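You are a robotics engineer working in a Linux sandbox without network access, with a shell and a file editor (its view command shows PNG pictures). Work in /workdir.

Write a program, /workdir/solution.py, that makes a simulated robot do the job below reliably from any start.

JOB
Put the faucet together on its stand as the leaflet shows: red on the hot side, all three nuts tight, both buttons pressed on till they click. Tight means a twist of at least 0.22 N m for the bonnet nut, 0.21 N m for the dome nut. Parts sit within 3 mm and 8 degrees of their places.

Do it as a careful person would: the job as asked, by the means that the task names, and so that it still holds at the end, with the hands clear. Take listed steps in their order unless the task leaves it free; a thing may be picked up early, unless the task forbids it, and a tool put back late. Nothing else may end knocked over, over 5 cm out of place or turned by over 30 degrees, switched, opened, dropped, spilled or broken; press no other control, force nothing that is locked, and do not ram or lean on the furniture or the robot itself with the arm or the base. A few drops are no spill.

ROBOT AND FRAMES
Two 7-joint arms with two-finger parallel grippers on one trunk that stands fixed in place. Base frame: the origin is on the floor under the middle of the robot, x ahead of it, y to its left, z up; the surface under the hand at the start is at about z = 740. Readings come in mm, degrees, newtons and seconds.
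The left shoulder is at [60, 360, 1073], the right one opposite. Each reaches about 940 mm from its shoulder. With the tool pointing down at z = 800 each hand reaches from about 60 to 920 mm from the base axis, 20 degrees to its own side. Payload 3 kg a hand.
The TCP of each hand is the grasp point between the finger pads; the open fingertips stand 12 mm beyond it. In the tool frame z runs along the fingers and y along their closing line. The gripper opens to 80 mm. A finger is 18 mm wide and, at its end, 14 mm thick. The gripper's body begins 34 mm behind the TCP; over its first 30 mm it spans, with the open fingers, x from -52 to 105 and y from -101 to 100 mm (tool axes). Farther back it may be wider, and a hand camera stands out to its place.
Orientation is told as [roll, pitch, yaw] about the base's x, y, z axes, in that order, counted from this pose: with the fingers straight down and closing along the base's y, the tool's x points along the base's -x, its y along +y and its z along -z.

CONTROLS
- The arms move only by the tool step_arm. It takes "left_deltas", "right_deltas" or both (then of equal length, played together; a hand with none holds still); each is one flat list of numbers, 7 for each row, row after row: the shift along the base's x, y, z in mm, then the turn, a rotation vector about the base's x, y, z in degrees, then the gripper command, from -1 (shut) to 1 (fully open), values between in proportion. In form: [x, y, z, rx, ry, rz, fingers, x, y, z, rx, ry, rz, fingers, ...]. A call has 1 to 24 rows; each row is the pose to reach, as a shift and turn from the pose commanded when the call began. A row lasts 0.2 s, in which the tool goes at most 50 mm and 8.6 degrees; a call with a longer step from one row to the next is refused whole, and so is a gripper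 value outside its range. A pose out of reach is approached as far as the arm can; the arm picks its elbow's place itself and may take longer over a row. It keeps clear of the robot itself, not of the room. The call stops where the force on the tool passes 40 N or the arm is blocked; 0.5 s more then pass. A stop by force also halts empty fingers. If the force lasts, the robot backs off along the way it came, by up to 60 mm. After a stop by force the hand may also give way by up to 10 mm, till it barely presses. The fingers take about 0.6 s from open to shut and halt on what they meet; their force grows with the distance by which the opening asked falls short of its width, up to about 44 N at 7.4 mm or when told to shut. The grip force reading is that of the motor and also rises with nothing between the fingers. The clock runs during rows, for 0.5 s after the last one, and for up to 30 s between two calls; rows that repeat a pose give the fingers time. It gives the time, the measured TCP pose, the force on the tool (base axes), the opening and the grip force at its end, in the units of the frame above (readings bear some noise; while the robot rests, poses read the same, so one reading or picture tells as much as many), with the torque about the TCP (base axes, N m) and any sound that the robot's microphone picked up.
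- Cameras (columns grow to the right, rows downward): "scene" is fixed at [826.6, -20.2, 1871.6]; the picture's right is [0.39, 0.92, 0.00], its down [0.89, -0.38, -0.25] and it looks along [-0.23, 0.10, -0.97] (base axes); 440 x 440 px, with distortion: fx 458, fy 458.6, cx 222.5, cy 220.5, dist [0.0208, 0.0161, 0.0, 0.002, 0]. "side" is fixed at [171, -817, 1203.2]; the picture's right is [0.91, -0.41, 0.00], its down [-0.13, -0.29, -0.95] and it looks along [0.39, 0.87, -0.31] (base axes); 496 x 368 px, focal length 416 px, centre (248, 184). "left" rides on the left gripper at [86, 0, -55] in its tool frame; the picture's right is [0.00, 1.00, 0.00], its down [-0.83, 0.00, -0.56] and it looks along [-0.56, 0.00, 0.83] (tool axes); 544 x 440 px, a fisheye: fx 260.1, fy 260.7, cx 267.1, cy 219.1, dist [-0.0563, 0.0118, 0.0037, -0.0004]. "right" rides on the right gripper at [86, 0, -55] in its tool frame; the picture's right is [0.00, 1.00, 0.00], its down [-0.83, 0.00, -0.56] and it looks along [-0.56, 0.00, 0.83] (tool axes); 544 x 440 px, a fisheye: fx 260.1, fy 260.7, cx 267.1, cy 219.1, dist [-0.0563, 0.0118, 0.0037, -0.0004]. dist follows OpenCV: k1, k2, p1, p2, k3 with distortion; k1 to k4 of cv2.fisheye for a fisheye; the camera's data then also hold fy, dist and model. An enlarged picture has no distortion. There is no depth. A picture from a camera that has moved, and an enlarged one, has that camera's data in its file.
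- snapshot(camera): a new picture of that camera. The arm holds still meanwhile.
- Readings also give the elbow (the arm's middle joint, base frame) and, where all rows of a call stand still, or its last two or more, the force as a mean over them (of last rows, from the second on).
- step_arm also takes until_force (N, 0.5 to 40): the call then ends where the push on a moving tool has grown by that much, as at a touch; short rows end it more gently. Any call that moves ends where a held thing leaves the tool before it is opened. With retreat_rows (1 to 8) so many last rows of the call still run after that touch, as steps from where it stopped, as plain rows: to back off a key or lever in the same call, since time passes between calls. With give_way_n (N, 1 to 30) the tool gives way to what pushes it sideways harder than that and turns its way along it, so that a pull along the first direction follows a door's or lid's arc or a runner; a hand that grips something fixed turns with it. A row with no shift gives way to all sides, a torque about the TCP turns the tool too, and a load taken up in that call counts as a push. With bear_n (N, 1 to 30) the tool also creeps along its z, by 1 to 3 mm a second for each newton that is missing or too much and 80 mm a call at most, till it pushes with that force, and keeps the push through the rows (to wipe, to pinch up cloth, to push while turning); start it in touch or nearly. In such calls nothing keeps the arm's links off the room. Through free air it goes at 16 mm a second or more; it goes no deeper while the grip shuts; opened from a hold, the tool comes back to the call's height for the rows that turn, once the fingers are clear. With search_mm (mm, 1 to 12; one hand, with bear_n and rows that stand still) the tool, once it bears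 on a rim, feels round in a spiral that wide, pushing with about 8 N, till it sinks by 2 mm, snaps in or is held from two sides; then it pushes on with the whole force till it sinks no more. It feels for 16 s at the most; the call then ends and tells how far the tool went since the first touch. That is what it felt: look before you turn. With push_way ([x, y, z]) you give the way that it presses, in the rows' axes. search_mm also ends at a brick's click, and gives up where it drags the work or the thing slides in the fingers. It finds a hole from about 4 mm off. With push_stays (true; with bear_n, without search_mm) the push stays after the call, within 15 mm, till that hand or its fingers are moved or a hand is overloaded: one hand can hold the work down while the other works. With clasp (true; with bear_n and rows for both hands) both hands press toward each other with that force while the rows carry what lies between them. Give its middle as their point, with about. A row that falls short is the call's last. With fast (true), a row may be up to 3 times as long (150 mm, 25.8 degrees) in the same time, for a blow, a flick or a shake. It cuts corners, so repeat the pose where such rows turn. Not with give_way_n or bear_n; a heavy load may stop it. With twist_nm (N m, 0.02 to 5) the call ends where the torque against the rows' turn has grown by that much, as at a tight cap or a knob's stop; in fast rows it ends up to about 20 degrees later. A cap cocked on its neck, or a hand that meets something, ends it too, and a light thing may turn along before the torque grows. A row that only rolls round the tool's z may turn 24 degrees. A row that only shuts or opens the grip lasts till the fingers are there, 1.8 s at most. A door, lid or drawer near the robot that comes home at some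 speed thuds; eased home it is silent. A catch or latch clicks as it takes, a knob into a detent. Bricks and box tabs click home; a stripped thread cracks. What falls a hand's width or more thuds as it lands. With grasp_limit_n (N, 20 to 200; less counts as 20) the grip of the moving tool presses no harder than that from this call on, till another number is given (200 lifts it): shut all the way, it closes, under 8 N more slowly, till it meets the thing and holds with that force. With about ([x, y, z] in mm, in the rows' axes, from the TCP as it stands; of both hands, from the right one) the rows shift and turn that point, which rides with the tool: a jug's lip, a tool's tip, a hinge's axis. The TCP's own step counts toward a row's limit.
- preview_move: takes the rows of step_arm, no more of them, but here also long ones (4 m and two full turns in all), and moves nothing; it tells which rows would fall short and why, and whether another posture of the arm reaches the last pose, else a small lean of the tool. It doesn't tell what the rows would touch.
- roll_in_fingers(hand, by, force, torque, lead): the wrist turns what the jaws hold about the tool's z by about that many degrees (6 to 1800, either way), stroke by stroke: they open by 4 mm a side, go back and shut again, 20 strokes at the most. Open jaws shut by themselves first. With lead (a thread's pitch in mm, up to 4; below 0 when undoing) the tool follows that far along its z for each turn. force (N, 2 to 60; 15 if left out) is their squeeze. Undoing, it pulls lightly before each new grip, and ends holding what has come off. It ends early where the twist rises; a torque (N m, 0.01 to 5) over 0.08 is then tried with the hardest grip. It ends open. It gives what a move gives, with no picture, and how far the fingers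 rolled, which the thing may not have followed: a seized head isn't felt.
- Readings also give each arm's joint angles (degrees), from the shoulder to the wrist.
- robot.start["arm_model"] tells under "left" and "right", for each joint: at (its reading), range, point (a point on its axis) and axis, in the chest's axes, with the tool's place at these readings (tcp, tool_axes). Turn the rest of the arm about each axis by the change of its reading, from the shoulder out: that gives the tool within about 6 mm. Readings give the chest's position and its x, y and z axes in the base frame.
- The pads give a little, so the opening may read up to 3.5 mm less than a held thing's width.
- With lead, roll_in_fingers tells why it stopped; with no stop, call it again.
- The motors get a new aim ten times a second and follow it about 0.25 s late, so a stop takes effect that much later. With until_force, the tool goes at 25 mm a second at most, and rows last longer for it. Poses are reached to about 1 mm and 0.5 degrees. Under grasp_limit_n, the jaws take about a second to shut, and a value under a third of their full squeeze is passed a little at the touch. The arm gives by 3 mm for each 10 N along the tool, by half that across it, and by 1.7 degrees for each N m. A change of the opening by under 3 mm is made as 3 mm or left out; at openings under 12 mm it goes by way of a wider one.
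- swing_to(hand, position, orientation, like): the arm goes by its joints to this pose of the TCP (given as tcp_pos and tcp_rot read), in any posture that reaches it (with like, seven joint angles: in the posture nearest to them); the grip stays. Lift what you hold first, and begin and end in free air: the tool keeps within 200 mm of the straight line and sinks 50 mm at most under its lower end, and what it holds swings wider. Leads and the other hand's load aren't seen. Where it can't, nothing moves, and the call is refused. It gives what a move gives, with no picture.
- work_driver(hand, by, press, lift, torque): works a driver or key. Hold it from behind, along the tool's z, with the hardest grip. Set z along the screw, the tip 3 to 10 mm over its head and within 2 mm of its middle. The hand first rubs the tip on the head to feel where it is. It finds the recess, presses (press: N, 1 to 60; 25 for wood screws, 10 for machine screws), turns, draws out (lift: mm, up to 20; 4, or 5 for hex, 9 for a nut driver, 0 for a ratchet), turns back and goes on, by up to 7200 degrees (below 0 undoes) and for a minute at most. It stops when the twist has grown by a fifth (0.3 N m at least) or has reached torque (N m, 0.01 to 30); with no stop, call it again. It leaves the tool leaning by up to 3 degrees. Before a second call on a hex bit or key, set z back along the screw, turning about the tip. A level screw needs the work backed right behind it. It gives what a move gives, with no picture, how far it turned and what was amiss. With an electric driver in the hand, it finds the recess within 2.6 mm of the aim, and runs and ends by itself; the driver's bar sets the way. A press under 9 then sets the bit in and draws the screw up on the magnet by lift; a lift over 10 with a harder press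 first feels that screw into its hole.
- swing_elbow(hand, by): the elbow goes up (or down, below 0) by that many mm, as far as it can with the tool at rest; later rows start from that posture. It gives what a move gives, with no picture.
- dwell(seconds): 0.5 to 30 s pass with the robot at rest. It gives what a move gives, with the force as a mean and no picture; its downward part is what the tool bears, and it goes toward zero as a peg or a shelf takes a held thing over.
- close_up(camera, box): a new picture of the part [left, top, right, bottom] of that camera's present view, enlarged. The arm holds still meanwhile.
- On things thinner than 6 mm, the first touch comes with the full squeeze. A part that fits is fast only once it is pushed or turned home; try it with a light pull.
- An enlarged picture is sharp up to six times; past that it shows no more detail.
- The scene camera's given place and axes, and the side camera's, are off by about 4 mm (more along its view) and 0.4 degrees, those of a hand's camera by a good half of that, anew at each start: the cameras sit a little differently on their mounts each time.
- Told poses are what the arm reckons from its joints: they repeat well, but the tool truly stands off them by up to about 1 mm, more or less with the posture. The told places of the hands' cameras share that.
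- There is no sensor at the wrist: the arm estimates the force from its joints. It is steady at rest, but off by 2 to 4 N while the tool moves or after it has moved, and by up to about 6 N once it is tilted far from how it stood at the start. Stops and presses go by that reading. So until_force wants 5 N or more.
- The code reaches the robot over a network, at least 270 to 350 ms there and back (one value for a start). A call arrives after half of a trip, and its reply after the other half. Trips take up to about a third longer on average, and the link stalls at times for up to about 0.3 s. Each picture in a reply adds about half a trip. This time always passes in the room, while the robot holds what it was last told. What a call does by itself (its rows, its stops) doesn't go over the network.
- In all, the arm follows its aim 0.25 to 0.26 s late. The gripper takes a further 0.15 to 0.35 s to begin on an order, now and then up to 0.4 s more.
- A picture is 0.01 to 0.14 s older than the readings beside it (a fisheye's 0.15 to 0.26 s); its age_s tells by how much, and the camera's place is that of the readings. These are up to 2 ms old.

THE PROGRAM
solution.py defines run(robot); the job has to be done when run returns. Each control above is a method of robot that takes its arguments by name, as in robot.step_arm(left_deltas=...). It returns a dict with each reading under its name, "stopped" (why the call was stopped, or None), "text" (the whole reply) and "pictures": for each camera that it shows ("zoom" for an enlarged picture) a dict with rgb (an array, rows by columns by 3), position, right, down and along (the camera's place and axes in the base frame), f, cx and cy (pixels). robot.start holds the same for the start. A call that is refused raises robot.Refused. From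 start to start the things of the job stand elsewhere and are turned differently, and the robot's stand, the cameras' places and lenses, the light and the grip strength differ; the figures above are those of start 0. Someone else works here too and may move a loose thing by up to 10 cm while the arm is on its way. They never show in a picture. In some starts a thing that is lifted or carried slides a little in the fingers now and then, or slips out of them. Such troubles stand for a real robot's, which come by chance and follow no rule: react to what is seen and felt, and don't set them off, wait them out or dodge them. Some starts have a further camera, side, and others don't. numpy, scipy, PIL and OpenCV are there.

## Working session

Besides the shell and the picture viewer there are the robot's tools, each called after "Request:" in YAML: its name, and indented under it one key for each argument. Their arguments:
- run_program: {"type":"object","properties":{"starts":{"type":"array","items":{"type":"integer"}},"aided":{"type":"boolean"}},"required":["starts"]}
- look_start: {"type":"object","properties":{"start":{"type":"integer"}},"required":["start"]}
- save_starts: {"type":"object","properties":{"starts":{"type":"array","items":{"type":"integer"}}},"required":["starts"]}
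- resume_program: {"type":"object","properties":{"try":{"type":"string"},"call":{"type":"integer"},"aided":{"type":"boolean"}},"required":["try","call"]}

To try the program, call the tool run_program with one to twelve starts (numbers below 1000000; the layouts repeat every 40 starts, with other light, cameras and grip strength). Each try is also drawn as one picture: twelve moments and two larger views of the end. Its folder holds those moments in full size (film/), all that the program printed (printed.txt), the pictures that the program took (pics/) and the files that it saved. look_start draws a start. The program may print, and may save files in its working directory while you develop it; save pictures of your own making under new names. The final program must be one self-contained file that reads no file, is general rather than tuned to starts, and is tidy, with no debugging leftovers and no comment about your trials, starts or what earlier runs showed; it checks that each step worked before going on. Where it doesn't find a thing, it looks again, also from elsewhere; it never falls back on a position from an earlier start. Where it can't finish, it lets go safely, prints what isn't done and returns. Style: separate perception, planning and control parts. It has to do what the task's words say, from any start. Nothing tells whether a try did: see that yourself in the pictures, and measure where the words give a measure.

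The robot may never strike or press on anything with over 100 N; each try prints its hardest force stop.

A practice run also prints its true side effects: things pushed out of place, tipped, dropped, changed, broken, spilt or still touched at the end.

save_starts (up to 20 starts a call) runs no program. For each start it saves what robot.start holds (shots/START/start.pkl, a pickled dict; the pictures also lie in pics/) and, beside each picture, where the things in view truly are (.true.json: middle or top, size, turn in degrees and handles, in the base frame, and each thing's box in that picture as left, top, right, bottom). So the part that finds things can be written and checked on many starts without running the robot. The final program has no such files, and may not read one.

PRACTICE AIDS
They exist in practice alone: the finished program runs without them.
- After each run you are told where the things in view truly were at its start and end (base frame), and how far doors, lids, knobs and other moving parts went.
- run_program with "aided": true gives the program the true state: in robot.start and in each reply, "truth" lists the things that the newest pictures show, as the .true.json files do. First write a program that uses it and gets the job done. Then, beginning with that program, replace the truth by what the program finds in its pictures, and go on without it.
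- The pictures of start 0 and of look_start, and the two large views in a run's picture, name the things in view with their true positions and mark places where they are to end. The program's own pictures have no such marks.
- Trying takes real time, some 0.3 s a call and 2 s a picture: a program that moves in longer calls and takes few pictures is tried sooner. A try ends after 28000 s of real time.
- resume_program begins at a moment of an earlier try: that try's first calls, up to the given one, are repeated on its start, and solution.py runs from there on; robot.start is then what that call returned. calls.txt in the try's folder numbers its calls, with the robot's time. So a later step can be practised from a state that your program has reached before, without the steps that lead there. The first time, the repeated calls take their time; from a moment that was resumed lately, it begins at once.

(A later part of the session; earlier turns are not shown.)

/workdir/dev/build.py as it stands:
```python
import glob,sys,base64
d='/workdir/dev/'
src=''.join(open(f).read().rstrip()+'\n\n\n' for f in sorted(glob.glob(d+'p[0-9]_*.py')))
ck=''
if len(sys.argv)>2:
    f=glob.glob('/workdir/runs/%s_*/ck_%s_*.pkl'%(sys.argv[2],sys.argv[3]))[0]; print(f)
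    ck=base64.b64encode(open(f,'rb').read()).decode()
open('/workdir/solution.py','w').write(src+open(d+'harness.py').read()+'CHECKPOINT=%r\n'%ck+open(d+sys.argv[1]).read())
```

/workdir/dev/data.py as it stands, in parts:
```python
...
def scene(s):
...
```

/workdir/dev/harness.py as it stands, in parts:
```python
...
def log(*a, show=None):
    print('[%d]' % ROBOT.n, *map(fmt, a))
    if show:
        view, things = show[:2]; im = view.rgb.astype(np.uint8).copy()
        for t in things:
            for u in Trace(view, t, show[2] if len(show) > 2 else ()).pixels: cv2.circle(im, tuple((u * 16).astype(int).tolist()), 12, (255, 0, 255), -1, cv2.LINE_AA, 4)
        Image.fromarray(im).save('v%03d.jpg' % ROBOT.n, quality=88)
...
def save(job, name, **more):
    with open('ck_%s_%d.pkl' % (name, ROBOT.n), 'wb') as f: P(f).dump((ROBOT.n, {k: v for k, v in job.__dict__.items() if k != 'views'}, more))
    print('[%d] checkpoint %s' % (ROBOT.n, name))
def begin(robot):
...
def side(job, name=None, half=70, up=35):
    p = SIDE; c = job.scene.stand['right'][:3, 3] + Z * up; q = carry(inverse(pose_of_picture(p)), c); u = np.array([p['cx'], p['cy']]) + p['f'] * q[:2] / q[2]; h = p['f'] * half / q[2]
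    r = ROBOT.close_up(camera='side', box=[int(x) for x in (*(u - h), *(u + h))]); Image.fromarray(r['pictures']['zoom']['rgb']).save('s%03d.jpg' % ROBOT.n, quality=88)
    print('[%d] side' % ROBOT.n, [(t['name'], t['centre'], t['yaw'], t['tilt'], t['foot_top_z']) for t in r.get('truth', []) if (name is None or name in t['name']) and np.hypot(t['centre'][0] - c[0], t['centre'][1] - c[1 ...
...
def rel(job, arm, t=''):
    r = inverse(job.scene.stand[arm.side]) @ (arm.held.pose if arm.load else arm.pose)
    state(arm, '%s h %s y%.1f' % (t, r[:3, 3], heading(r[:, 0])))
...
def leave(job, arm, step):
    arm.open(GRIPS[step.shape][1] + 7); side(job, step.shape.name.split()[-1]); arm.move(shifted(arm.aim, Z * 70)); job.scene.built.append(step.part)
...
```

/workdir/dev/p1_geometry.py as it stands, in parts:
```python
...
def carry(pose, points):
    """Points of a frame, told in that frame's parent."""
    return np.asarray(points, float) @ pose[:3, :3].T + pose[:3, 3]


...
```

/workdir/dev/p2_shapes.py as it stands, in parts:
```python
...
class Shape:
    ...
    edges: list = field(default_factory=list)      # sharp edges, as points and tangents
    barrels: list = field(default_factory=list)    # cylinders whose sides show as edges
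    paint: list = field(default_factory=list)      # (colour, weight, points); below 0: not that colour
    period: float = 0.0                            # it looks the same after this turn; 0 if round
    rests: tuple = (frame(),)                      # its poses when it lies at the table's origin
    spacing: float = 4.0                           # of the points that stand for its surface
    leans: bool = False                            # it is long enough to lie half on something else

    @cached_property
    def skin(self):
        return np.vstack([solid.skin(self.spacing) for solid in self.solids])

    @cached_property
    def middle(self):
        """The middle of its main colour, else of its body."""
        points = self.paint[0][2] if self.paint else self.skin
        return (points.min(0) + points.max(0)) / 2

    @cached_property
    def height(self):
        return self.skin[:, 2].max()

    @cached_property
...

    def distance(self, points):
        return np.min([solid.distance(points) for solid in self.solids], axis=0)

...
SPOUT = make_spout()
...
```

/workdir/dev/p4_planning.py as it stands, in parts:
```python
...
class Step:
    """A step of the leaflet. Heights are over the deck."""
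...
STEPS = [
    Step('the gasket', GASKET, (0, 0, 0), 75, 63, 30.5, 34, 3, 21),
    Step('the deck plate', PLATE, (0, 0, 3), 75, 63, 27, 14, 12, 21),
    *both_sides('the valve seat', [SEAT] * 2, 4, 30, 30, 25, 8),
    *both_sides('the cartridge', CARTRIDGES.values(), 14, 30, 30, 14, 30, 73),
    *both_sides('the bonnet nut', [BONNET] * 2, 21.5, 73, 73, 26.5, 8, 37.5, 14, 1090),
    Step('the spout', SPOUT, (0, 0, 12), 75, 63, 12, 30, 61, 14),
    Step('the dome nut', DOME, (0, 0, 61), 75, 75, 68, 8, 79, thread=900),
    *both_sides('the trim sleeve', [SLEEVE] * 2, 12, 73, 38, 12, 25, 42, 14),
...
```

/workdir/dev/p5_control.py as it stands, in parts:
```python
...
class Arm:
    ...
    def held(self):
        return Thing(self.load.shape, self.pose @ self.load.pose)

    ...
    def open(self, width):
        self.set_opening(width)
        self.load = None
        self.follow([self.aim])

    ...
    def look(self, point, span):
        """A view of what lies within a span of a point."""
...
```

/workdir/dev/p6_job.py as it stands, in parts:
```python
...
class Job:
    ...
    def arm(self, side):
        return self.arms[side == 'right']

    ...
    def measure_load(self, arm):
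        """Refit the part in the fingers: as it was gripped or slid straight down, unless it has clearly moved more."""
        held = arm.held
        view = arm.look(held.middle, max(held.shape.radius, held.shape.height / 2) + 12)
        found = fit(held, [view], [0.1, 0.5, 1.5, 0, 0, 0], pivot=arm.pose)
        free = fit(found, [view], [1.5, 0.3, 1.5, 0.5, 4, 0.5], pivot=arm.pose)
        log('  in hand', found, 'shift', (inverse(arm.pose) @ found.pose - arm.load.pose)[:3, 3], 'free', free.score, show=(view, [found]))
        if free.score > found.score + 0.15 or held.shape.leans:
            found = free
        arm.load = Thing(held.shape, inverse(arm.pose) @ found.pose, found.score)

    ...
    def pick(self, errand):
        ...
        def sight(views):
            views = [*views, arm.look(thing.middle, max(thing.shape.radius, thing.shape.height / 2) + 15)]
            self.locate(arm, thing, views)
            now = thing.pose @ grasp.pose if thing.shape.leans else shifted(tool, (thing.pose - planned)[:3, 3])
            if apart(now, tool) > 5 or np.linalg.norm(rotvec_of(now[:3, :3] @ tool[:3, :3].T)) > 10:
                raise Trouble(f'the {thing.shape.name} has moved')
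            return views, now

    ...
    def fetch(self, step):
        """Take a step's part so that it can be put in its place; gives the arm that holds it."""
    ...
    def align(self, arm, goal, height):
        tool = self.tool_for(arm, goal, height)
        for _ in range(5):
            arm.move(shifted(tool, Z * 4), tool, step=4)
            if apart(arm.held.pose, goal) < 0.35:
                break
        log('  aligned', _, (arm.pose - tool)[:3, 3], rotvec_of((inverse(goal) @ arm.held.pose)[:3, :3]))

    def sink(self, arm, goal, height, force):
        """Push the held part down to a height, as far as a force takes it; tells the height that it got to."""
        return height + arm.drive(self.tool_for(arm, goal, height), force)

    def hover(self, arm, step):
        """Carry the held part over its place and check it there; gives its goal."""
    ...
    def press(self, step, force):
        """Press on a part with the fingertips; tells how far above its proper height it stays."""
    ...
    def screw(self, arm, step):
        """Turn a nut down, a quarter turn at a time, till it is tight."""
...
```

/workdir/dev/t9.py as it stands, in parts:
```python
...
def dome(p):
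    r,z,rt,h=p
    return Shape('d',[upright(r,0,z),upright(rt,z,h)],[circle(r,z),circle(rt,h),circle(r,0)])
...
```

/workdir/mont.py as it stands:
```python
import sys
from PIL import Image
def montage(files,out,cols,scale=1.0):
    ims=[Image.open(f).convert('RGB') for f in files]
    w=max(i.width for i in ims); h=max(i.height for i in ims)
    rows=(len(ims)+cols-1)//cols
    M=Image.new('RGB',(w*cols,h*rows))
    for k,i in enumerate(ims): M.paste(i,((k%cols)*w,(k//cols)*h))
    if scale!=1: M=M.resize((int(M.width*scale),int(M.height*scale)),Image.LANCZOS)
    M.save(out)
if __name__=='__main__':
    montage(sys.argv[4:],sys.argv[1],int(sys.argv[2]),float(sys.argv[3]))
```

Request:
resume_program:
  try: "031_start0"
  call: 207
  aided: true

```text
start 0: the program ran to its end; ended at 939 s after 344 calls; force stops 0; side effects: fc spout is still touched; picture: runs/033_start0/film.png
truly, at the start (base frame, mm): deck gasket middle [729.0, 328.0, 759.0], turned -94.0 degrees; deck plate middle [539.0, 391.0, 747.0], turned 46.0 degrees; valve seat middle [673.0, 426.0, 745.0], turned 22.0 degrees; red cartridge middle [468.0, 116.0, 770.0], turned -121.0 degrees; trim sleeve middle [666.0, -260.0, 755.0], turned 88.0 degrees; faucet handle middle [392.0, -95.0, 752.0], turned -36.0 degrees; valve seat middle [560.0, 262.0, 745.0], turned 29.0 degrees; blue cartridge middle [645.0, -94.0, 770.0], turned 158.0 degrees; trim sleeve middle [747.0, -335.0, 755.0], turned 8.0 degrees; faucet handle middle [585.0, -205.0, 752.0], turned 114.0 degrees; faucet spout middle [720.0, 98.0, 753.0], turned 54.0 degrees; lift rod middle [815.0, -111.0, 810.0], turned -61.0 degrees; bonnet nut middle [387.0, 250.0, 748.0], turned -113.0 degrees; red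 index button middle [513.0, 84.0, 745.0], turned 154.0 degrees; bonnet nut middle [830.0, 103.0, 748.0], turned -7.0 degrees; blue index button middle [443.0, 40.0, 745.0], turned 124.0 degrees
truly, at the end (base frame, mm): deck gasket middle [629.0, 49.0, 792.0], turned -90.0 degrees; deck plate middle [628.0, 50.0, 800.0], turned -90.0 degrees; red cartridge middle [626.0, 101.0, 833.0], turned -122.0 degrees; trim sleeve middle [666.0, -260.0, 755.0], turned 88.0 degrees; faucet handle middle [392.0, -95.0, 752.0], turned -36.0 degrees; blue cartridge middle [625.0, -1.0, 833.0], turned 153.0 degrees; trim sleeve middle [747.0, -335.0, 755.0], turned 8.0 degrees; faucet handle middle [585.0, -205.0, 752.0], turned 114.0 degrees; faucet spout middle [581.0, 51.0, 909.0], turned -90.0 degrees; lift rod middle [815.0, -111.0, 810.0], turned -61.0 degrees; bonnet nut middle [625.0, 101.0, 820.0], turned -136.0 degrees; red index button middle [490.0, -61.0, 745.0], turned 64.0 degrees; bonnet nut middle [625.0, -1.0, 820.0], turned -81.0 degrees; blue index button middle [443.0, 40.0, 745.0], turned 124.0 degrees; dome nut middle [389.0, 120.0, 749.0], turned -66.0 degrees; spout holder middle [768.0, -137.0, 760.0], turned -61.0 degrees
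6.0, 0, [812.0, 828.0]), ('bonnet nut', [625.0, -1.0, 820.0], -81.0, 0, [812.0, 828.0])]
[466] checkpoint nuts
[466] pick red button@[512.3  83.8 740. ] y0.0 t0.0 s0.75 left yaw -30 lean 0 cost 3.64
[476]   gripped 20.80 43.9
[477]   in hand red button@[512.9  84.9 740.7] y0.0 t0.0 s0.89 shift [0.   0.51 0.03] free 0.86
[479]   in hand red button@[512.9  84.6 770.3] y-0.1 t0.0 s0.75 shift [ 0.01 -0.18  0.11] free 0.76
[479] set down at [490.   -60.03 740.  ]
[481]   in hand red button@[490.1 -60.  800. ] y-89.7 t0.3 s0.67 shift [0.02 0.12 0.1 ] free 0.61
[483]     drive [ 0.14 -0.65  3.39] [-0.6 -0.7  1.7]
[485] pick dome nut@[511.1  34.1 740. ] y0.0 t0.0 s0.50 left yaw -15 lean 0 cost 1.73
[494]   gripped 26.70 43.6
[495]   in hand dome nut@[512.2  34.8 740.3] y-0.0 t0.0 s0.81 shift [-0.16  0.37  0.17] free 0.83
[497]   in hand dome nut@[512.7  34.9 770.3] y-0.0 t0.0 s0.81 shift [-0.1  -0.01 -0.31] free 0.83
[497] set down at [390. 120. 740.]
[499]   in hand dome nut@[389.8 120.2 799.7] y-60.0 t0.2 s0.86 shift [-0.    0.26  0.06] free 0.86
[501]     drive [-0.57 -0.1   3.49] [-0.3 -0.9  2.1]
[503] pick spout@[714.7 154.3 756.2] y55.8 t96.6 s0.51 left yaw -124 lean 8 cost 3.56
[511]   gripped 50.00 44.0
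[512]   in hand spout@[716.8 153.5 755.4] y54.7 t88.3 s0.51 shift [-0.01  0.12 -0.91] free 0.62
[514]   in hand spout@[716.4 153.1 785.1] y55.3 t88.4 s0.59 shift [-0.01  0.23  0.51] free 0.68
[514] set down at [ 383.25 -207.69  755.  ]
[516]   in hand spout@[ 383.2 -207.8  815. ] y59.8 t89.7 s0.62 shift [ 0.02  0.31 -0.52] free 0.72
[518]     drive [ 0.5  -0.45  2.98] [ 1.  -2.4  5. ]
[521] pick spout@[ 383.3 -207.7  755. ] y60.0 t90.0 s0.00 right yaw 68 lean 3 cost 7.43
[530]   gripped 18.80 44.4
[531]   in hand spout@[ 382.5 -206.5  756.2] y60.7 t94.9 s0.54 shift [-0.01  0.17 -0.61] free 0.56
[533]   in hand spout@[ 382.8 -206.1  784.3] y60.5 t95.0 s0.45 shift [ 0.01 -0.54  1.38] free 0.50
[535]   in hand spout@[451.5  -3.8 981.7] y149.8 t45.0 s0.53 shift [ 0.01 -0.4  -0.11] free 0.57
[537]   offered spout@[454.6  -3.5 981.6] y151.5 t39.8 s0.84 [-0.77 -3.45  1.17]
[539]   offered spout@[454.7  -4.1 981.2] y151.2 t39.5 s0.71 [-1.71 -3.65  0.39]
[544]   gripped 30.00 44.5
[545]   in hand spout@[455.2  -3.2 980.3] y151.2 t39.5 s0.53 shift [0.01 0.72 0.08] free 0.62
[547] checkpoint spout
[550]   in hand spout@[624.6  51.4 874. ] y-0.0 t0.2 s0.70 shift [ 0.01 -0.95  0.5 ] free 0.72
[551] side [('faucet spout', [581.0, 51.0, 909.0], -90.0, 0, [873.0, 945.0])]
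```

```bash
cd /workdir/runs/033_start0; grep -v 'in hand' printed.txt | head -48 | cut -c1-200; ls; python /workdir/mont.py /tmp/m1.png 3 0.8 v537.jpg v539.jpg v545.jpg v550.jpg s551.jpg v535.jpg
```

```text
[207] pick bonnet nut@[386.4 250.7 740. ] y5.8 t0.0 s0.66 left yaw -69 lean 0 cost 2.45
[217]   gripped 35.30 44.4
[222]   aligned 0 [ 0.26 -0.18  0.29] [ 0.07  0.12 -0.08]
[227]     drive [ 0.46  0.42 17.49] [ 0.4 -0.1  0.4]
[227] sank 27.49
[232]   stroke 0 35.30 [0.   0.09] [(824.0, 136.0)]
[237]   stroke 90 35.30 [ 0.04 -0.05] [(823.0, 46.0)]
[242]   stroke 180 35.30 [0.09 0.02] [(823.0, -44.0)]
[247]   stroke 270 35.30 [0.09 0.08] [(822.0, -134.0)]
[252]   stroke 360 35.20 [ 0.01 -0.01] [(822.0, 136.0)]
[257]   stroke 450 35.30 [0.04 0.01] [(822.0, 46.0)]
[262]   stroke 540 35.20 [-0.03 -0.04] [(821.0, -45.0)]
[267]   stroke 630 35.20 [-0.04  0.07] [(821.0, -135.0)]
[272]   stroke 720 35.20 [ 0.04 -0.13] [(821.0, 135.0)]
[287]   stroke 810 35.30 [-0.07 -0.01  0.   -0.01 -0.13 -0.15 -0.12 -0.05 -0.05 -0.03  0.01  0.03] [(820.0, 45.0)]
[302]   stroke 900 35.30 [-0.13  0.05  0.05 -0.02  0.03 -0.05 -0.1  -0.   -0.05 -0.   -0.04 -0.04] [(820.0, -45.0)]
[317]   stroke 990 35.20 [ 0.12  0.02 -0.04 -0.   -0.02 -0.02 -0.05 -0.06  0.06  0.07  0.26  0.27] [(820.0, -130.0)]
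[322]   tight 1095.00 [0.33 0.63] -0.00 [(820.0, -136.0)]
[324] side [('bonnet nut', [625.0, 101.0, 820.0], -136.0, 0, [812.0, 828.0])]
[325] pick bonnet nut@[828.4 102.7 740. ] y-4.9 t0.0 s0.65 left yaw -5 lean 15 cost 5.13
[334]   gripped 35.20 44.2
[337] set down at [390.02 139.99 740.  ]
[341]     drive [ 0.24 -0.4   3.86] [-0.4  1.2  2.1]
[343] pick bonnet nut@[390. 140. 740.] y-30.0 t0.0 s0.00 right yaw 105 lean 0 cost 2.88
[353]   gripped 34.90 44.1
[362]   aligned 4 [ 0.35 -0.48 -0.08] [-0.22  0.04 -0.21]
[368]     drive [-0.35  0.52 17.02] [0.6 1.1 2.1]
[368] sank 27.02
[373]   stroke 0 34.80 [-0.03  0.1 ] [(824.0, -166.0)]
[378]   stroke 90 34.80 [0.04 0.02] [(823.0, 104.0)]
[383]   stroke 180 34.80 [0.01 0.01] [(823.0, 13.0)]
[388]   stroke 270 34.90 [-0.06 -0.13] [(822.0, -77.0)]
[393]   stroke 360 34.80 [-0.03  0.06] [(822.0, -167.0)]
[398]   stroke 450 34.80 [0.18 0.08] [(822.0, 103.0)]
[403]   stroke 540 34.90 [0.   0.02] [(821.0, 13.0)]
[408]   stroke 630 34.90 [-0.09  0.04] [(821.0, -78.0)]
[413]   stroke 720 34.80 [-0.13 -0.04] [(821.0, -168.0)]
[428]   stroke 810 34.80 [-0.02 -0.04 -0.05 -0.12  0.02  0.01  0.02 -0.05  0.01 -0.05 -0.07  0.03] [(820.0, 102.0)]
[443]   stroke 900 34.80 [ 0.01  0.09  0.01  0.01 -0.05 -0.17  0.04  0.02  0.1   0.04  0.01 -0.02] [(820.0, 12.0)]
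[458]   stroke 990 34.90 [-0.12  0.07  0.05 -0.04 -0.06  0.01 -0.02  0.07  0.09  0.16  0.26  0.5 ] [(820.0, -77.0)]
[463]   tight 1095.00 [0.29 0.37] 0.01 [(820.0, -81.0)]
[465] side [('bonnet nut', [625.0, 101.0, 820.0], -136.0, 0, [812.0, 828.0]), ('bonnet nut', [625.0, -1.0, 820.0], -81.0, 0, [812.0, 828.0])]
[466] checkpoint nuts
[466] pick red button@[512.3  83.8 740. ] y0.0 t0.0 s0.75 left yaw -30 lean 0 cost 3.64
[476]   gripped 20.80 43.9
[479] set down at [490.   -60.03 740.  ]
[483]     drive [ 0.14 -0.65  3.39] [-0.6 -0.7  1.7]
[485] pick dome nut@[511.1  34.1 740. ] y0.0 t0.0 s0.50 left yaw -15 lean 0 cost 1.73
calls.txt
ck_nuts_466.pkl
ck_spout_547.pkl
film
film.png
pics
printed.txt
s324.jpg
s465.jpg
s551.jpg
solution.py
v218.jpg
v221.jpg
v335.jpg
v337.jpg
v339.jpg
v354.jpg
v357.jpg
v477.jpg
v479.jpg
v481.jpg
v495.jpg
v497.jpg
v499.jpg
v512.jpg
v514.jpg
v516.jpg
v531.jpg
v533.jpg
v535.jpg
v537.jpg
v539.jpg
v545.jpg
v550.jpg
```

View /tmp/m1.png

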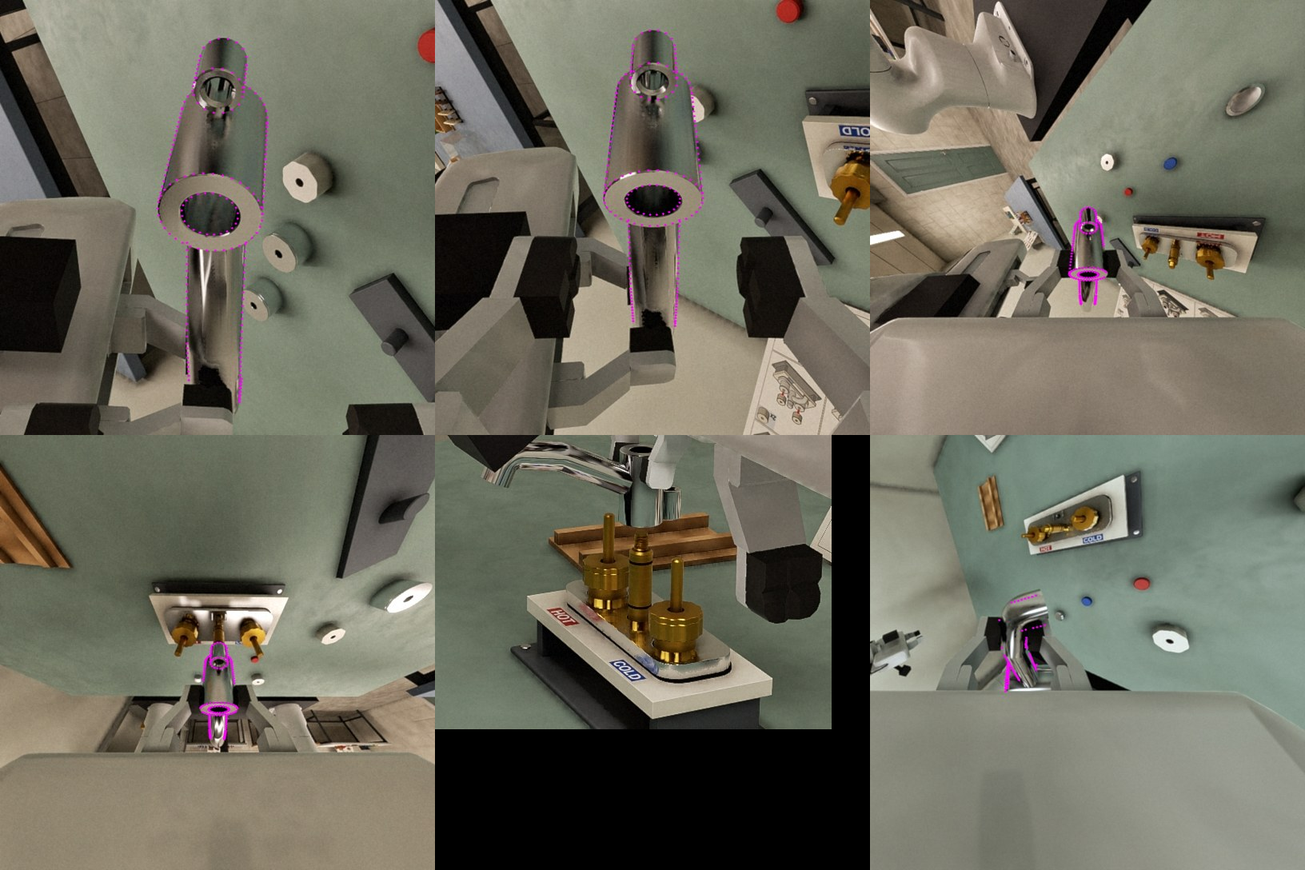

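```bash
cd /workdir/dev; python - <<'E'
p='p6_job.py'; s=open(p).read()
s=s.replace("""        view = arm.look(held.middle, max(held.shape.radius, held.shape.height / 2) + 12)
""","""        view = arm.look(carry(arm.pose, Z * 15), 45) if held.shape is SPOUT else arm.look(held.middle, held.shape.span)
""")
s=s.replace("arm.look(thing.middle, max(thing.shape.radius, thing.shape.height / 2) + 15)","arm.look(thing.middle, thing.shape.span)")
open(p,'w').write(s)
p='p2_shapes.py'; s=open(p).read()
s=s.replace("""    def distance(self, points):
        return np.min([solid""","""    @cached_property
    def span(self):
        \"\"\"How far round its middle a picture of it should reach.\"\"\"
        return np.abs(self.skin - self.middle).max() + 14

    def distance(self, points):
        return np.min([solid""",1)
open(p,'w').write(s)
E
cat > x2.py <<'E'
def run(robot):
    job,m=begin(robot); arm=m['arm']; step=STEPS[8]
    goal=job.hover(arm,step); job.align(arm,goal,step.entry+1.5)
    for h in (66,58,50,40,30,20,12,8):
        got=job.sink(arm,goal,h,30); rel(job,arm,'sank %.1f'%got)
        if got>h+2: break
    job.measure_load(arm); rel(job,arm)
    leave(job,arm,step); job.press(step,30); side(job,'spout'); save(job,'spouton')
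    step=STEPS[9]; arm,goal=fetch(job,step); log('sank',job.sink(arm,goal,55,8)); side(job,'dome'); save(job,'dome',arm=arm)
    step.thread=700
    job.screw(arm,step); leave(job,arm,step); save(job,'domeon')
E
python build.py x2.py 033 spout
```

```text
/workdir/runs/033_start0/ck_spout_547.pkl
```

Request:
resume_program:
  try: "033_start0"
  call: 547
  aided: true

```text
start 0: the program crashed; ended at 1297 s after 245 calls; force stops 0; side effects: fc dome is still touched; picture: runs/034_start0/film.png
truly, at the start (base frame, mm): deck gasket middle [729.0, 328.0, 759.0], turned -94.0 degrees; deck plate middle [539.0, 391.0, 747.0], turned 46.0 degrees; valve seat middle [673.0, 426.0, 745.0], turned 22.0 degrees; red cartridge middle [468.0, 116.0, 770.0], turned -121.0 degrees; trim sleeve middle [666.0, -260.0, 755.0], turned 88.0 degrees; faucet handle middle [392.0, -95.0, 752.0], turned -36.0 degrees; valve seat middle [560.0, 262.0, 745.0], turned 29.0 degrees; blue cartridge middle [645.0, -94.0, 770.0], turned 158.0 degrees; trim sleeve middle [747.0, -335.0, 755.0], turned 8.0 degrees; faucet handle middle [585.0, -205.0, 752.0], turned 114.0 degrees; faucet spout middle [720.0, 98.0, 753.0], turned 54.0 degrees; lift rod middle [815.0, -111.0, 810.0], turned -61.0 degrees; bonnet nut middle [387.0, 250.0, 748.0], turned -113.0 degrees; red index button middle [513.0, 84.0, 745.0], turned 154.0 degrees; bonnet nut middle [830.0, 103.0, 748.0], turned -7.0 degrees; blue index button middle [443.0, 40.0, 745.0], turned 124.0 degrees
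truly, at the end (base frame, mm): deck gasket middle [629.0, 49.0, 791.0], turned -90.0 degrees; deck plate middle [628.0, 50.0, 800.0], turned -90.0 degrees; red cartridge middle [626.0, 101.0, 833.0], turned -122.0 degrees; trim sleeve middle [666.0, -260.0, 755.0], turned 88.0 degrees; faucet handle middle [392.0, -95.0, 752.0], turned -36.0 degrees; blue cartridge middle [625.0, -1.0, 833.0], turned 153.0 degrees; trim sleeve middle [747.0, -335.0, 755.0], turned 8.0 degrees; faucet handle middle [585.0, -205.0, 752.0], turned 114.0 degrees; faucet spout middle [581.0, 50.0, 838.0], turned -90.0 degrees; lift rod middle [815.0, -111.0, 810.0], turned -61.0 degrees; bonnet nut middle [625.0, 101.0, 820.0], turned -136.0 degrees; red index button middle [490.0, -61.0, 745.0], turned 64.0 degrees; bonnet nut middle [625.0, -1.0, 820.0], turned -81.0 degrees; blue index button middle [443.0, 40.0, 745.0], turned 124.0 degrees; dome nut middle [625.0, 50.0, 865.0], turned -84.0 degrees; spout holder middle [768.0, -137.0, 760.0], turned -61.0 degrees
[596]   in hand dome nut@[389.2 119.8 740.8] y-60.0 t0.0 s0.83 shift [-0.14  0.23  0.04] free 0.84
[599]   in hand dome nut@[624.5  50.3 874.5] y-74.4 t0.1 s0.85 shift [-0.11 -0.35 -0.08] free 0.86
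[600]   aligned 0 [ 0.08 -0.28  0.59] [-0.1   0.03  0.02]
[601]     drive [-0.12 -0.48 17.49] [ 0.3 -0.6  0.8]
[601] sank 72.49
[602] side [('dome nut', [625.0, 50.0, 871.0], -80.0, 0, [862.0, 880.0])]
[602] checkpoint dome
[607]   stroke 0 26.90 [-0.    0.06] [(871.0, -170.0)]
[612]   stroke 90 26.90 [ 0.03 -0.06] [(870.0, 99.0)]
[617]   stroke 180 26.90 [-0.08 -0.13] [(870.0, 9.0)]
[622]   stroke 270 26.90 [-0.06 -0.11] [(869.0, -82.0)]
[627]   stroke 360 26.90 [ 0.03 -0.  ] [(869.0, -172.0)]
[642]   stroke 450 26.90 [ 0.01 -0.06  0.06  0.1   0.04 -0.04 -0.    0.04 -0.09  0.08  0.03 -0.02] [(869.0, 98.0)]
[657]   stroke 540 26.80 [-0.04 -0.05 -0.1   0.01 -0.12 -0.03 -0.11 -0.03  0.01  0.01 -0.07 -0.04] [(868.0, 7.0)]
[672]   stroke 630 26.70 [-0.03  0.12 -0.03  0.   -0.07  0.04 -0.02 -0.03  0.03  0.07  0.05  0.09] [(868.0, -84.0)]
[687]   stroke 720 26.80 [ 0.02 -0.02  0.01  0.04  0.01 -0.04  0.05 -0.01 -0.05 -0.05  0.07  0.07] [(868.0, -174.0)]
[702]   stroke 810 26.70 [-0.03  0.06 -0.01 -0.05 -0.1  -0.05 -0.12 -0.11  0.01  0.09 -0.06 -0.07] [(867.0, 96.0)]
[717]   stroke 900 26.80 [ 0.01 -0.03  0.04 -0.05 -0.06 -0.03 -0.04 -0.04 -0.   -0.06  0.01 -0.05] [(867.0, 6.0)]
[732]   stroke 990 26.80 [-0.08 -0.08  0.01 -0.09  0.02 -0.06 -0.09 -0.05 -0.04 -0.16 -0.17 -0.11] [(866.0, -84.0)]
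[747]   stroke 1080 26.80 [-0.13  0.02  0.01 -0.08 -0.03 -0.12 -0.01  0.   -0.07 -0.05 -0.03 -0.07] [(866.0, -174.0)]
[762]   stroke 1170 26.70 [-0.01 -0.05 -0.03  0.06 -0.08 -0.1  -0.03 -0.07 -0.05  0.06 -0.05 -0.05] [(866.0, 95.0)]
[777]   stroke 1260 26.80 [ 0.03 -0.   -0.    0.04 -0.04 -0.07  0.04  0.08 -0.16 -0.07  0.09 -0.11] [(865.0, 5.0)]
[792]   stroke 1350 26.70 [ 0.03 -0.05 -0.02  0.04  0.06  0.02 -0.01  0.03 -0.03  0.02 -0.02 -0.04] [(865.0, -84.0)]
Traceback (most recent call last):
  File "solution.py", line 1689, in run
    job.screw(arm,step); leave(job,arm,step); save(job,'domeon')
    ~~~~~~~~~^^^^^^^^^^
  File "solution.py", line 1601, in screw
    raise Trouble(f'{step.title} does not get tight')
<run_path>.Trouble: the dome nut does not get tight
```

```bash
cd /workdir/runs/034_start0; head -34 printed.txt | cut -c1-190; ls *.jpg *.pkl; python /workdir/mont.py /tmp/m1.png 3 0.9 s*.jpg v550.jpg v599.jpg
```

```text
[550]   in hand spout@[624.1  51.6 874.3] y0.1 t0.3 s0.79 shift [ 0.03 -0.88  0.01] free 0.84
[553]   aligned 2 [-0.21  0.26 -0.01] [-0.1   0.02  0.03]
[555]     drive [-0.11 -0.24  0.19] [ 0.  -0.1  1.7]
[555] sank 66.2 h [-0.12 -0.31 66.19] y0.0 F [ 0.  -0.1  1.7] T [-0.07 -0.15  0.18] o 30.0 
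[556]     drive [ 0.19 -0.24 -0.11] [ 0.7 -0.4  1.1]
[556] sank 57.9 h [ 0.18 -0.31 57.89] y0.0 F [ 0.7 -0.4  1.1] T [-0.13 -0.28  0.33] o 30.0 
[557]     drive [ 0.29 -0.04 -0.11] [ 1.3 -0.9  1.3]
[557] sank 49.9 h [ 0.28 -0.11 49.89] y0.0 F [ 1.3 -0.9  1.3] T [ 0.   -0.12  0.35] o 30.0 
[558]     drive [ 0.29 -0.14 -0.01] [ 0.7 -1.7  1.3]
[558] sank 40.0 h [ 0.28 -0.21 39.99] y0.0 F [ 0.7 -1.7  1.3] T [-0.05 -0.29  0.07] o 30.0 
[560]     drive [ 0.29  0.16 -0.51] [ 3.  -2.8  0.7]
[561] sank 29.1 h [ 0.48  0.19 29.09] y0.0 F [ 0.9 -1.   0.6] T [-0.08 -0.11  0.13] o 30.0 
[563]     drive [0.39 0.06 0.19] [ 2.9 -0.8  1.8]
[563] sank 20.2 h [ 0.45 -0.08 20.19] y0.0 F [ 2.9 -0.8  1.8] T [-0.2  -0.15  0.19] o 30.0 
[569]     drive [ 0.69 -0.34  2.19] [-0.6 -0.1  0.6]
[569] sank 14.2 h [ 0.68 -0.34 14.19] y-0.1 F [-0.6 -0.1  0.6] T [-0.07 -0.04  0.08] o 30.0 stopped in row 2 (left hand): F
[570]   in hand spout@[625.3  49.8 804.7] y-0.0 t0.0 s0.75 shift [-0.07  0.44 -0.45] free 0.77
[570]  h [ 0.58 -0.7  14.6 ] y-0.0 F [-0.6 -0.1  0.6] T [-0.07 -0.04  0.08] o 30.0 1.99 times; it has an f, cx and cy of its own
[572] side [('faucet spout', [581.0, 50.0, 838.0], -90.0, 2, [800.0, 875.0])]
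[582]     drive [0.75 0.47 6.2 ] [-1.  -4.5 31.4]
[584]   pressed the spout right 2.40
[585] side [('faucet spout', [581.0, 50.0, 838.0], -90.0, 2, [800.0, 875.0])]
[585] checkpoint spouton
[585] pick dome nut@[390. 120. 740.] y-60.0 t0.0 s0.00 left yaw -75 lean 0 cost 1.94
[595]   gripped 26.70 43.5
[596]   in hand dome nut@[389.2 119.8 740.8] y-60.0 t0.0 s0.83 shift [-0.14  0.23  0.04] free 0.84
[599]   in hand dome nut@[624.5  50.3 874.5] y-74.4 t0.1 s0.85 shift [-0.11 -0.35 -0.08] free 0.86
[600]   aligned 0 [ 0.08 -0.28  0.59] [-0.1   0.03  0.02]
[601]     drive [-0.12 -0.48 17.49] [ 0.3 -0.6  0.8]
[601] sank 72.49
[602] side [('dome nut', [625.0, 50.0, 871.0], -80.0, 0, [862.0, 880.0])]
[602] checkpoint dome
[607]   stroke 0 26.90 [-0.    0.06] [(871.0, -170.0)]
[612]   stroke 90 26.90 [ 0.03 -0.06] [(870.0, 99.0)]
ck_dome_602.pkl
ck_spouton_585.pkl
s572.jpg
s585.jpg
s602.jpg
v550.jpg
v570.jpg
v596.jpg
v599.jpg
```

View /tmp/m1.png

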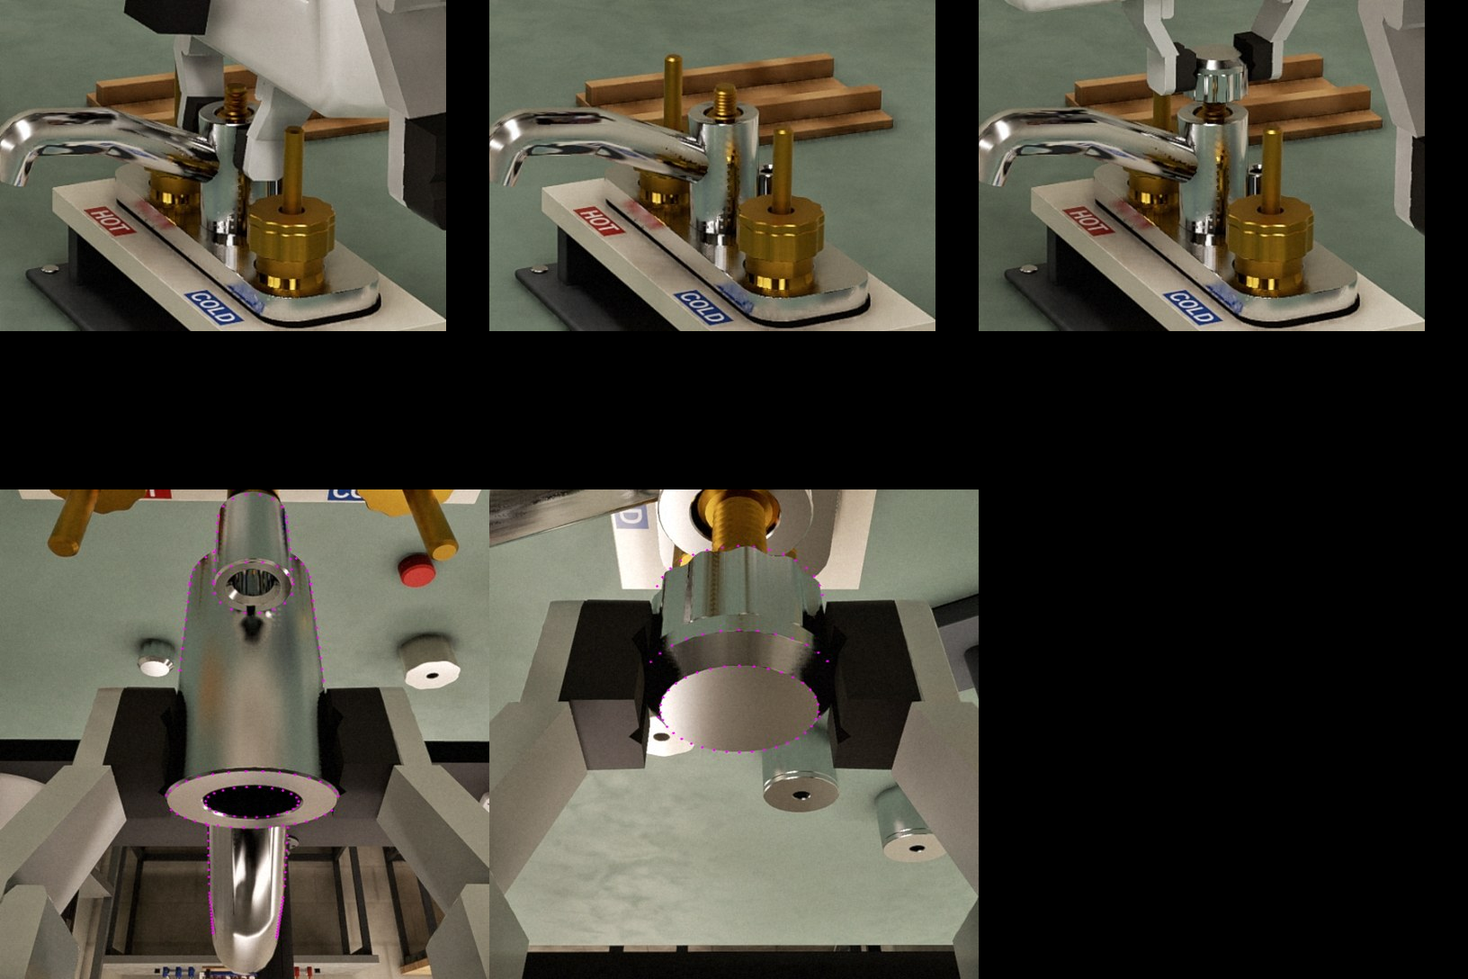

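```bash
cd /workdir/dev; python - <<'E'
p='p4_planning.py'; s=open(p).read()
s=s.replace("Step('the spout', SPOUT, (0, 0, 12), 75, 63, 12, 30, 61, 14)","Step('the spout', SPOUT, (0, 0, 14), 75, 63, 14, 14, 63, 14)")
s=s.replace("DOME, (0, 0, 61), 75, 75, 68, 8, 79, thread=900)","DOME, (0, 0, 63), 75, 75, 72.5, 8, 81, thread=2300)")
open(p,'w').write(s)
E
cat > x2.py <<'E'
def steps(job,arm,goal,hs,f):
    for h in hs:
        got=job.sink(arm,goal,h,f); rel(job,arm,'sank')
        if got>h+2: break
def run(robot):
    job,m=begin(robot); arm=m['arm']; step=STEPS[9]
    job.scene.built[-1]=STEPS[8].part
    job.screw(arm,step); leave(job,arm,step); side(job,'spout'); save(job,'domeon')
    for step in STEPS[10:12]:
        arm,goal=fetch(job,step); steps(job,arm,goal,(65,45,35,25,18,9),25); leave(job,arm,step)
    save(job,'sleeves')
    for step in STEPS[12:14]:
        arm,goal=fetch(job,step); steps(job,arm,goal,(68,62,56,50,44,38),30); leave(job,arm,step)
    save(job,'handles')
E
python build.py x2.py 034 dome
```

```text
/workdir/runs/034_start0/ck_dome_602.pkl
```

Request:
resume_program:
  try: "034_start0"
  call: 602
  aided: true

```text
start 0: the program crashed; ended at 1434 s after 221 calls; force stops 0; side effects: none; picture: runs/035_start0/film.png
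truly, at the start (base frame, mm): deck gasket middle [729.0, 328.0, 759.0], turned -94.0 degrees; deck plate middle [539.0, 391.0, 747.0], turned 46.0 degrees; valve seat middle [673.0, 426.0, 745.0], turned 22.0 degrees; red cartridge middle [468.0, 116.0, 770.0], turned -121.0 degrees; trim sleeve middle [666.0, -260.0, 755.0], turned 88.0 degrees; faucet handle middle [392.0, -95.0, 752.0], turned -36.0 degrees; valve seat middle [560.0, 262.0, 745.0], turned 29.0 degrees; blue cartridge middle [645.0, -94.0, 770.0], turned 158.0 degrees; trim sleeve middle [747.0, -335.0, 755.0], turned 8.0 degrees; faucet handle middle [585.0, -205.0, 752.0], turned 114.0 degrees; faucet spout middle [720.0, 98.0, 753.0], turned 54.0 degrees; lift rod middle [815.0, -111.0, 810.0], turned -61.0 degrees; bonnet nut middle [387.0, 250.0, 748.0], turned -113.0 degrees; red index button middle [513.0, 84.0, 745.0], turned 154.0 degrees; bonnet nut middle [830.0, 103.0, 748.0], turned -7.0 degrees; blue index button middle [443.0, 40.0, 745.0], turned 124.0 degrees
truly, at the end (base frame, mm): deck gasket middle [629.0, 49.0, 791.0], turned -90.0 degrees; deck plate middle [628.0, 50.0, 800.0], turned -90.0 degrees; red cartridge middle [626.0, 101.0, 833.0], turned -122.0 degrees; trim sleeve middle [626.0, 101.0, 818.0], turned 87.0 degrees; faucet handle middle [392.0, -95.0, 752.0], turned -36.0 degrees; blue cartridge middle [625.0, -1.0, 833.0], turned 153.0 degrees; trim sleeve middle [626.0, -1.0, 818.0], turned 54.0 degrees; faucet handle middle [626.0, 101.0, 845.0], turned 149.0 degrees; faucet spout middle [582.0, 50.0, 839.0], turned -91.0 degrees; lift rod middle [815.0, -111.0, 810.0], turned -61.0 degrees; bonnet nut middle [625.0, 101.0, 820.0], turned -136.0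 degrees; red index button middle [490.0, -61.0, 745.0], turned 64.0 degrees; bonnet nut middle [625.0, -1.0, 820.0], turned -81.0 degrees; blue index button middle [443.0, 40.0, 745.0], turned 124.0 degrees; dome nut middle [625.0, 50.0, 862.0], turned -78.0 degrees; ribbed rest middle [774.0, 325.0, 749.0], turned -94.0 degrees
0.02  0.26] o 43.7 
[791]     drive [ 0.51  0.35 -0.03] [-0.3  1.2  2.1]
[791] sank h [  0.62 -50.7   17.97] y45.1 F [-0.3  1.2  2.1] T [-0.1  -0.16  0.36] o 43.7 
[794]     drive [0.91 0.65 3.67] [0.1 0.1 1. ]
[795] sank h [  0.6  -50.59  12.87] y45.1 F [0.1 0.7 1.3] T [ 0.09 -0.07  0.14] o 43.7 
[797] side [('trim sleeve', [626.0, 101.0, 818.0], 88.0, 0, [803.0, 833.0]), ('trim sleeve', [626.0, -1.0, 818.0], 54.0, 0, [803.0, 833.0])]
[798] checkpoint sleeves
[798] pick handle@[ 583.5 -205.   740. ] y24.2 t0.0 s0.64 right yaw 54 lean 0 cost 2.80
[807]   gripped 41.40 44.3
[808]   in hand handle@[ 584.3 -204.9  740.4] y23.7 t0.0 s0.92 shift [-0.1   0.72  0.08] free 0.85
[811]   in hand handle@[624.5 101.3 873.4] y59.4 t0.1 s0.79 shift [-0.05  0.29 -0.24] free 0.84
[812]   aligned 0 [-0.11  0.05  0.25] [ 0.14 -0.04  0.19]
[813]     drive [ 0.49 -0.55  0.25] [-0.6  0.4  1.7]
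[813] sank h [ 0.61 50.42 68.24] y59.7 F [-0.6  0.4  1.7] T [ 0.05 -0.05  0.31] o 41.4 
[814]     drive [-0.11 -0.15 -0.15] [ 0.1 -0.1  1.6]
[814] sank h [-0.02 50.81 61.85] y59.7 F [ 0.1 -0.1  1.6] T [ 0.12 -0.05  0.28] o 41.4 
[815]     drive [-0.01 -0.25  0.15] [0.3 0.8 2.3]
[815] sank h [ 0.08 50.71 56.15] y59.7 F [0.3 0.8 2.3] T [-0.02 -0.05  0.35] o 41.4 
[816]     drive [-0.21 -0.05 -0.45] [-0.4  1.5  2.3]
[816] sank h [-0.09 50.91 49.54] y59.7 F [-0.4  1.5  2.3] T [0.09 0.07 0.31] o 41.4 
[817]     drive [-0.21  0.25 -0.15] [-1.   1.1  2.2]
[817] sank h [-0.09 51.21 43.84] y59.7 F [-1.   1.1  2.2] T [-0.1  -0.09  0.33] o 41.4 
[820]     drive [0.19 0.05 5.25] [-1.4  0.7  2.1]
[820] sank h [ 0.22 51.11 43.25] y59.7 F [-1.4  0.7  2.1] T [-0.02 -0.15  0.23] o 41.5 stopped in row 4 (right hand): F
[822] side [('faucet handle', [626.0, 101.0, 845.0], 149.0, 0, [833.0, 857.0])]
Traceback (most recent call last):
  File "solution.py", line 1691, in run
    arm,goal=fetch(job,step); steps(job,arm,goal,(68,62,56,50,44,38),30); leave(job,arm,step)
             ~~~~~^^^^^^^^^^
  File "solution.py", line 1673, in fetch
    arm = job.fetch(step); goal = job.hover(arm, step); job.align(arm, goal, step.entry + 1.5); return arm, goal
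  File "solution.py", line 1532, in fetch
    raise Trouble(f'no hand can take the {step.shape.name}')
<run_path>.Trouble: no hand can take the handle
```

```bash
cd /workdir/runs/035_start0; grep -v '  drive\|in hand' printed.txt | sed -n '20,52p' | cut -c1-150; ls *.jpg *.pkl | tr '\n' ' '; python /workdir/mont.py /tmp/m1.png 3 1 s*.jpg v811.jpg
```

```text
[702]   stroke 1710 26.70 [-0.09 -0.03] [(863.0, -85.0)]
[707]   stroke 1800 26.80 [-0.07 -0.02] [(863.0, -175.0)]
[712]   stroke 1890 26.70 [ 0.1  -0.03] [(863.0, 95.0)]
[717]   stroke 1980 26.80 [-0.06 -0.04] [(862.0, 5.0)]
[732]   tight 2160.00 [0.13 0.09 0.07 0.02 0.01 0.11 0.16 0.01 0.02 0.17 0.38 0.47] -0.01 [(862.0, -78.0)]
[734] side [('bonnet nut', [625.0, 101.0, 820.0], -136.0, 0, [812.0, 828.0]), ('bonnet nut', [625.0, -1.0, 820.0], -81.0, 0, [812.0, 828.0]), ('dome n
[736] side [('faucet spout', [582.0, 50.0, 839.0], -91.0, 0, [803.0, 874.0])]
[736] checkpoint domeon
[736] pick trim sleeve@[ 664.  -259.3  740. ] y0.0 t0.0 s0.50 right yaw 60 lean 0 cost 3.42
[746]   gripped 44.00 44.9
[751]   aligned 0 [ 0.01 -0.27 -0.22] [-0.1  -0.17  0.09]
[752] sank h [ 0.28 50.73 65.18] y0.1 F [0.1 1.1 0.8] T [0.08 0.03 0.23] o 44.0 
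[754] sank h [ 0.08 51.04 45.18] y0.1 F [-0.7  0.1 -0.3] T [ 0.15 -0.18  0.24] o 44.0 
[755] sank h [ 0.28 51.04 35.48] y0.1 F [-0.1  0.4  0. ] T [ 0.03 -0.08  0.17] o 44.0 
[756] sank h [-0.32 51.04 24.88] y0.1 F [-0.3  0.4  0.6] T [ 0.15 -0.09  0.16] o 44.0 
[757] sank h [-0.31 50.44 18.08] y0.1 F [-0.5  1.   0.4] T [ 0.09 -0.06  0.11] o 44.0 
[764] sank h [ 0.48 51.24 12.58] y0.1 F [-1.4  1.2  0.6] T [ 0.   -0.22  0.16] o 44.0 
[766] side [('trim sleeve', [626.0, 101.0, 818.0], 88.0, 0, [803.0, 833.0])]
[767] pick trim sleeve@[ 746.3 -334.8  740. ] y-0.0 t0.0 s0.50 right yaw 45 lean 0 cost 3.36
[776]   gripped 43.70 43.6
[785]   aligned 4 [-0.29  0.25  0.07] [-0.21 -0.07 -0.01]
[786] sank h [  0.08 -51.3   65.06] y45.1 F [0.1 0.7 2.4] T [0.07 0.04 0.44] o 43.7 
[788] sank h [  0.72 -51.1   45.37] y45.1 F [0.8 0.4 0.7] T [0.11 0.08 0.24] o 43.7 
[789] sank h [ -0.18 -51.31  35.47] y45.1 F [1.8 1.1 2.3] T [0.12 0.22 0.03] o 43.7 
[790] sank h [  0.32 -50.8   25.47] y45.1 F [0.2 1.5 2.5] T [-0.04 -0.02  0.26] o 43.7 
[791] sank h [  0.62 -50.7   17.97] y45.1 F [-0.3  1.2  2.1] T [-0.1  -0.16  0.36] o 43.7 
[795] sank h [  0.6  -50.59  12.87] y45.1 F [0.1 0.7 1.3] T [ 0.09 -0.07  0.14] o 43.7 
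[797] side [('trim sleeve', [626.0, 101.0, 818.0], 88.0, 0, [803.0, 833.0]), ('trim sleeve', [626.0, -1.0, 818.0], 54.0, 0, [803.0, 833.0])]
[798] checkpoint sleeves
[798] pick handle@[ 583.5 -205.   740. ] y24.2 t0.0 s0.64 right yaw 54 lean 0 cost 2.80
[807]   gripped 41.40 44.3
[812]   aligned 0 [-0.11  0.05  0.25] [ 0.14 -0.04  0.19]
[813] sank h [ 0.61 50.42 68.24] y59.7 F [-0.6  0.4  1.7] T [ 0.05 -0.05  0.31] o 41.4 
ck_domeon_736.pkl ck_sleeves_798.pkl s734.jpg s736.jpg s766.jpg s797.jpg s822.jpg v747.jpg v750.jpg v777.jpg v780.jpg v808.jpg v811.jpg 
```

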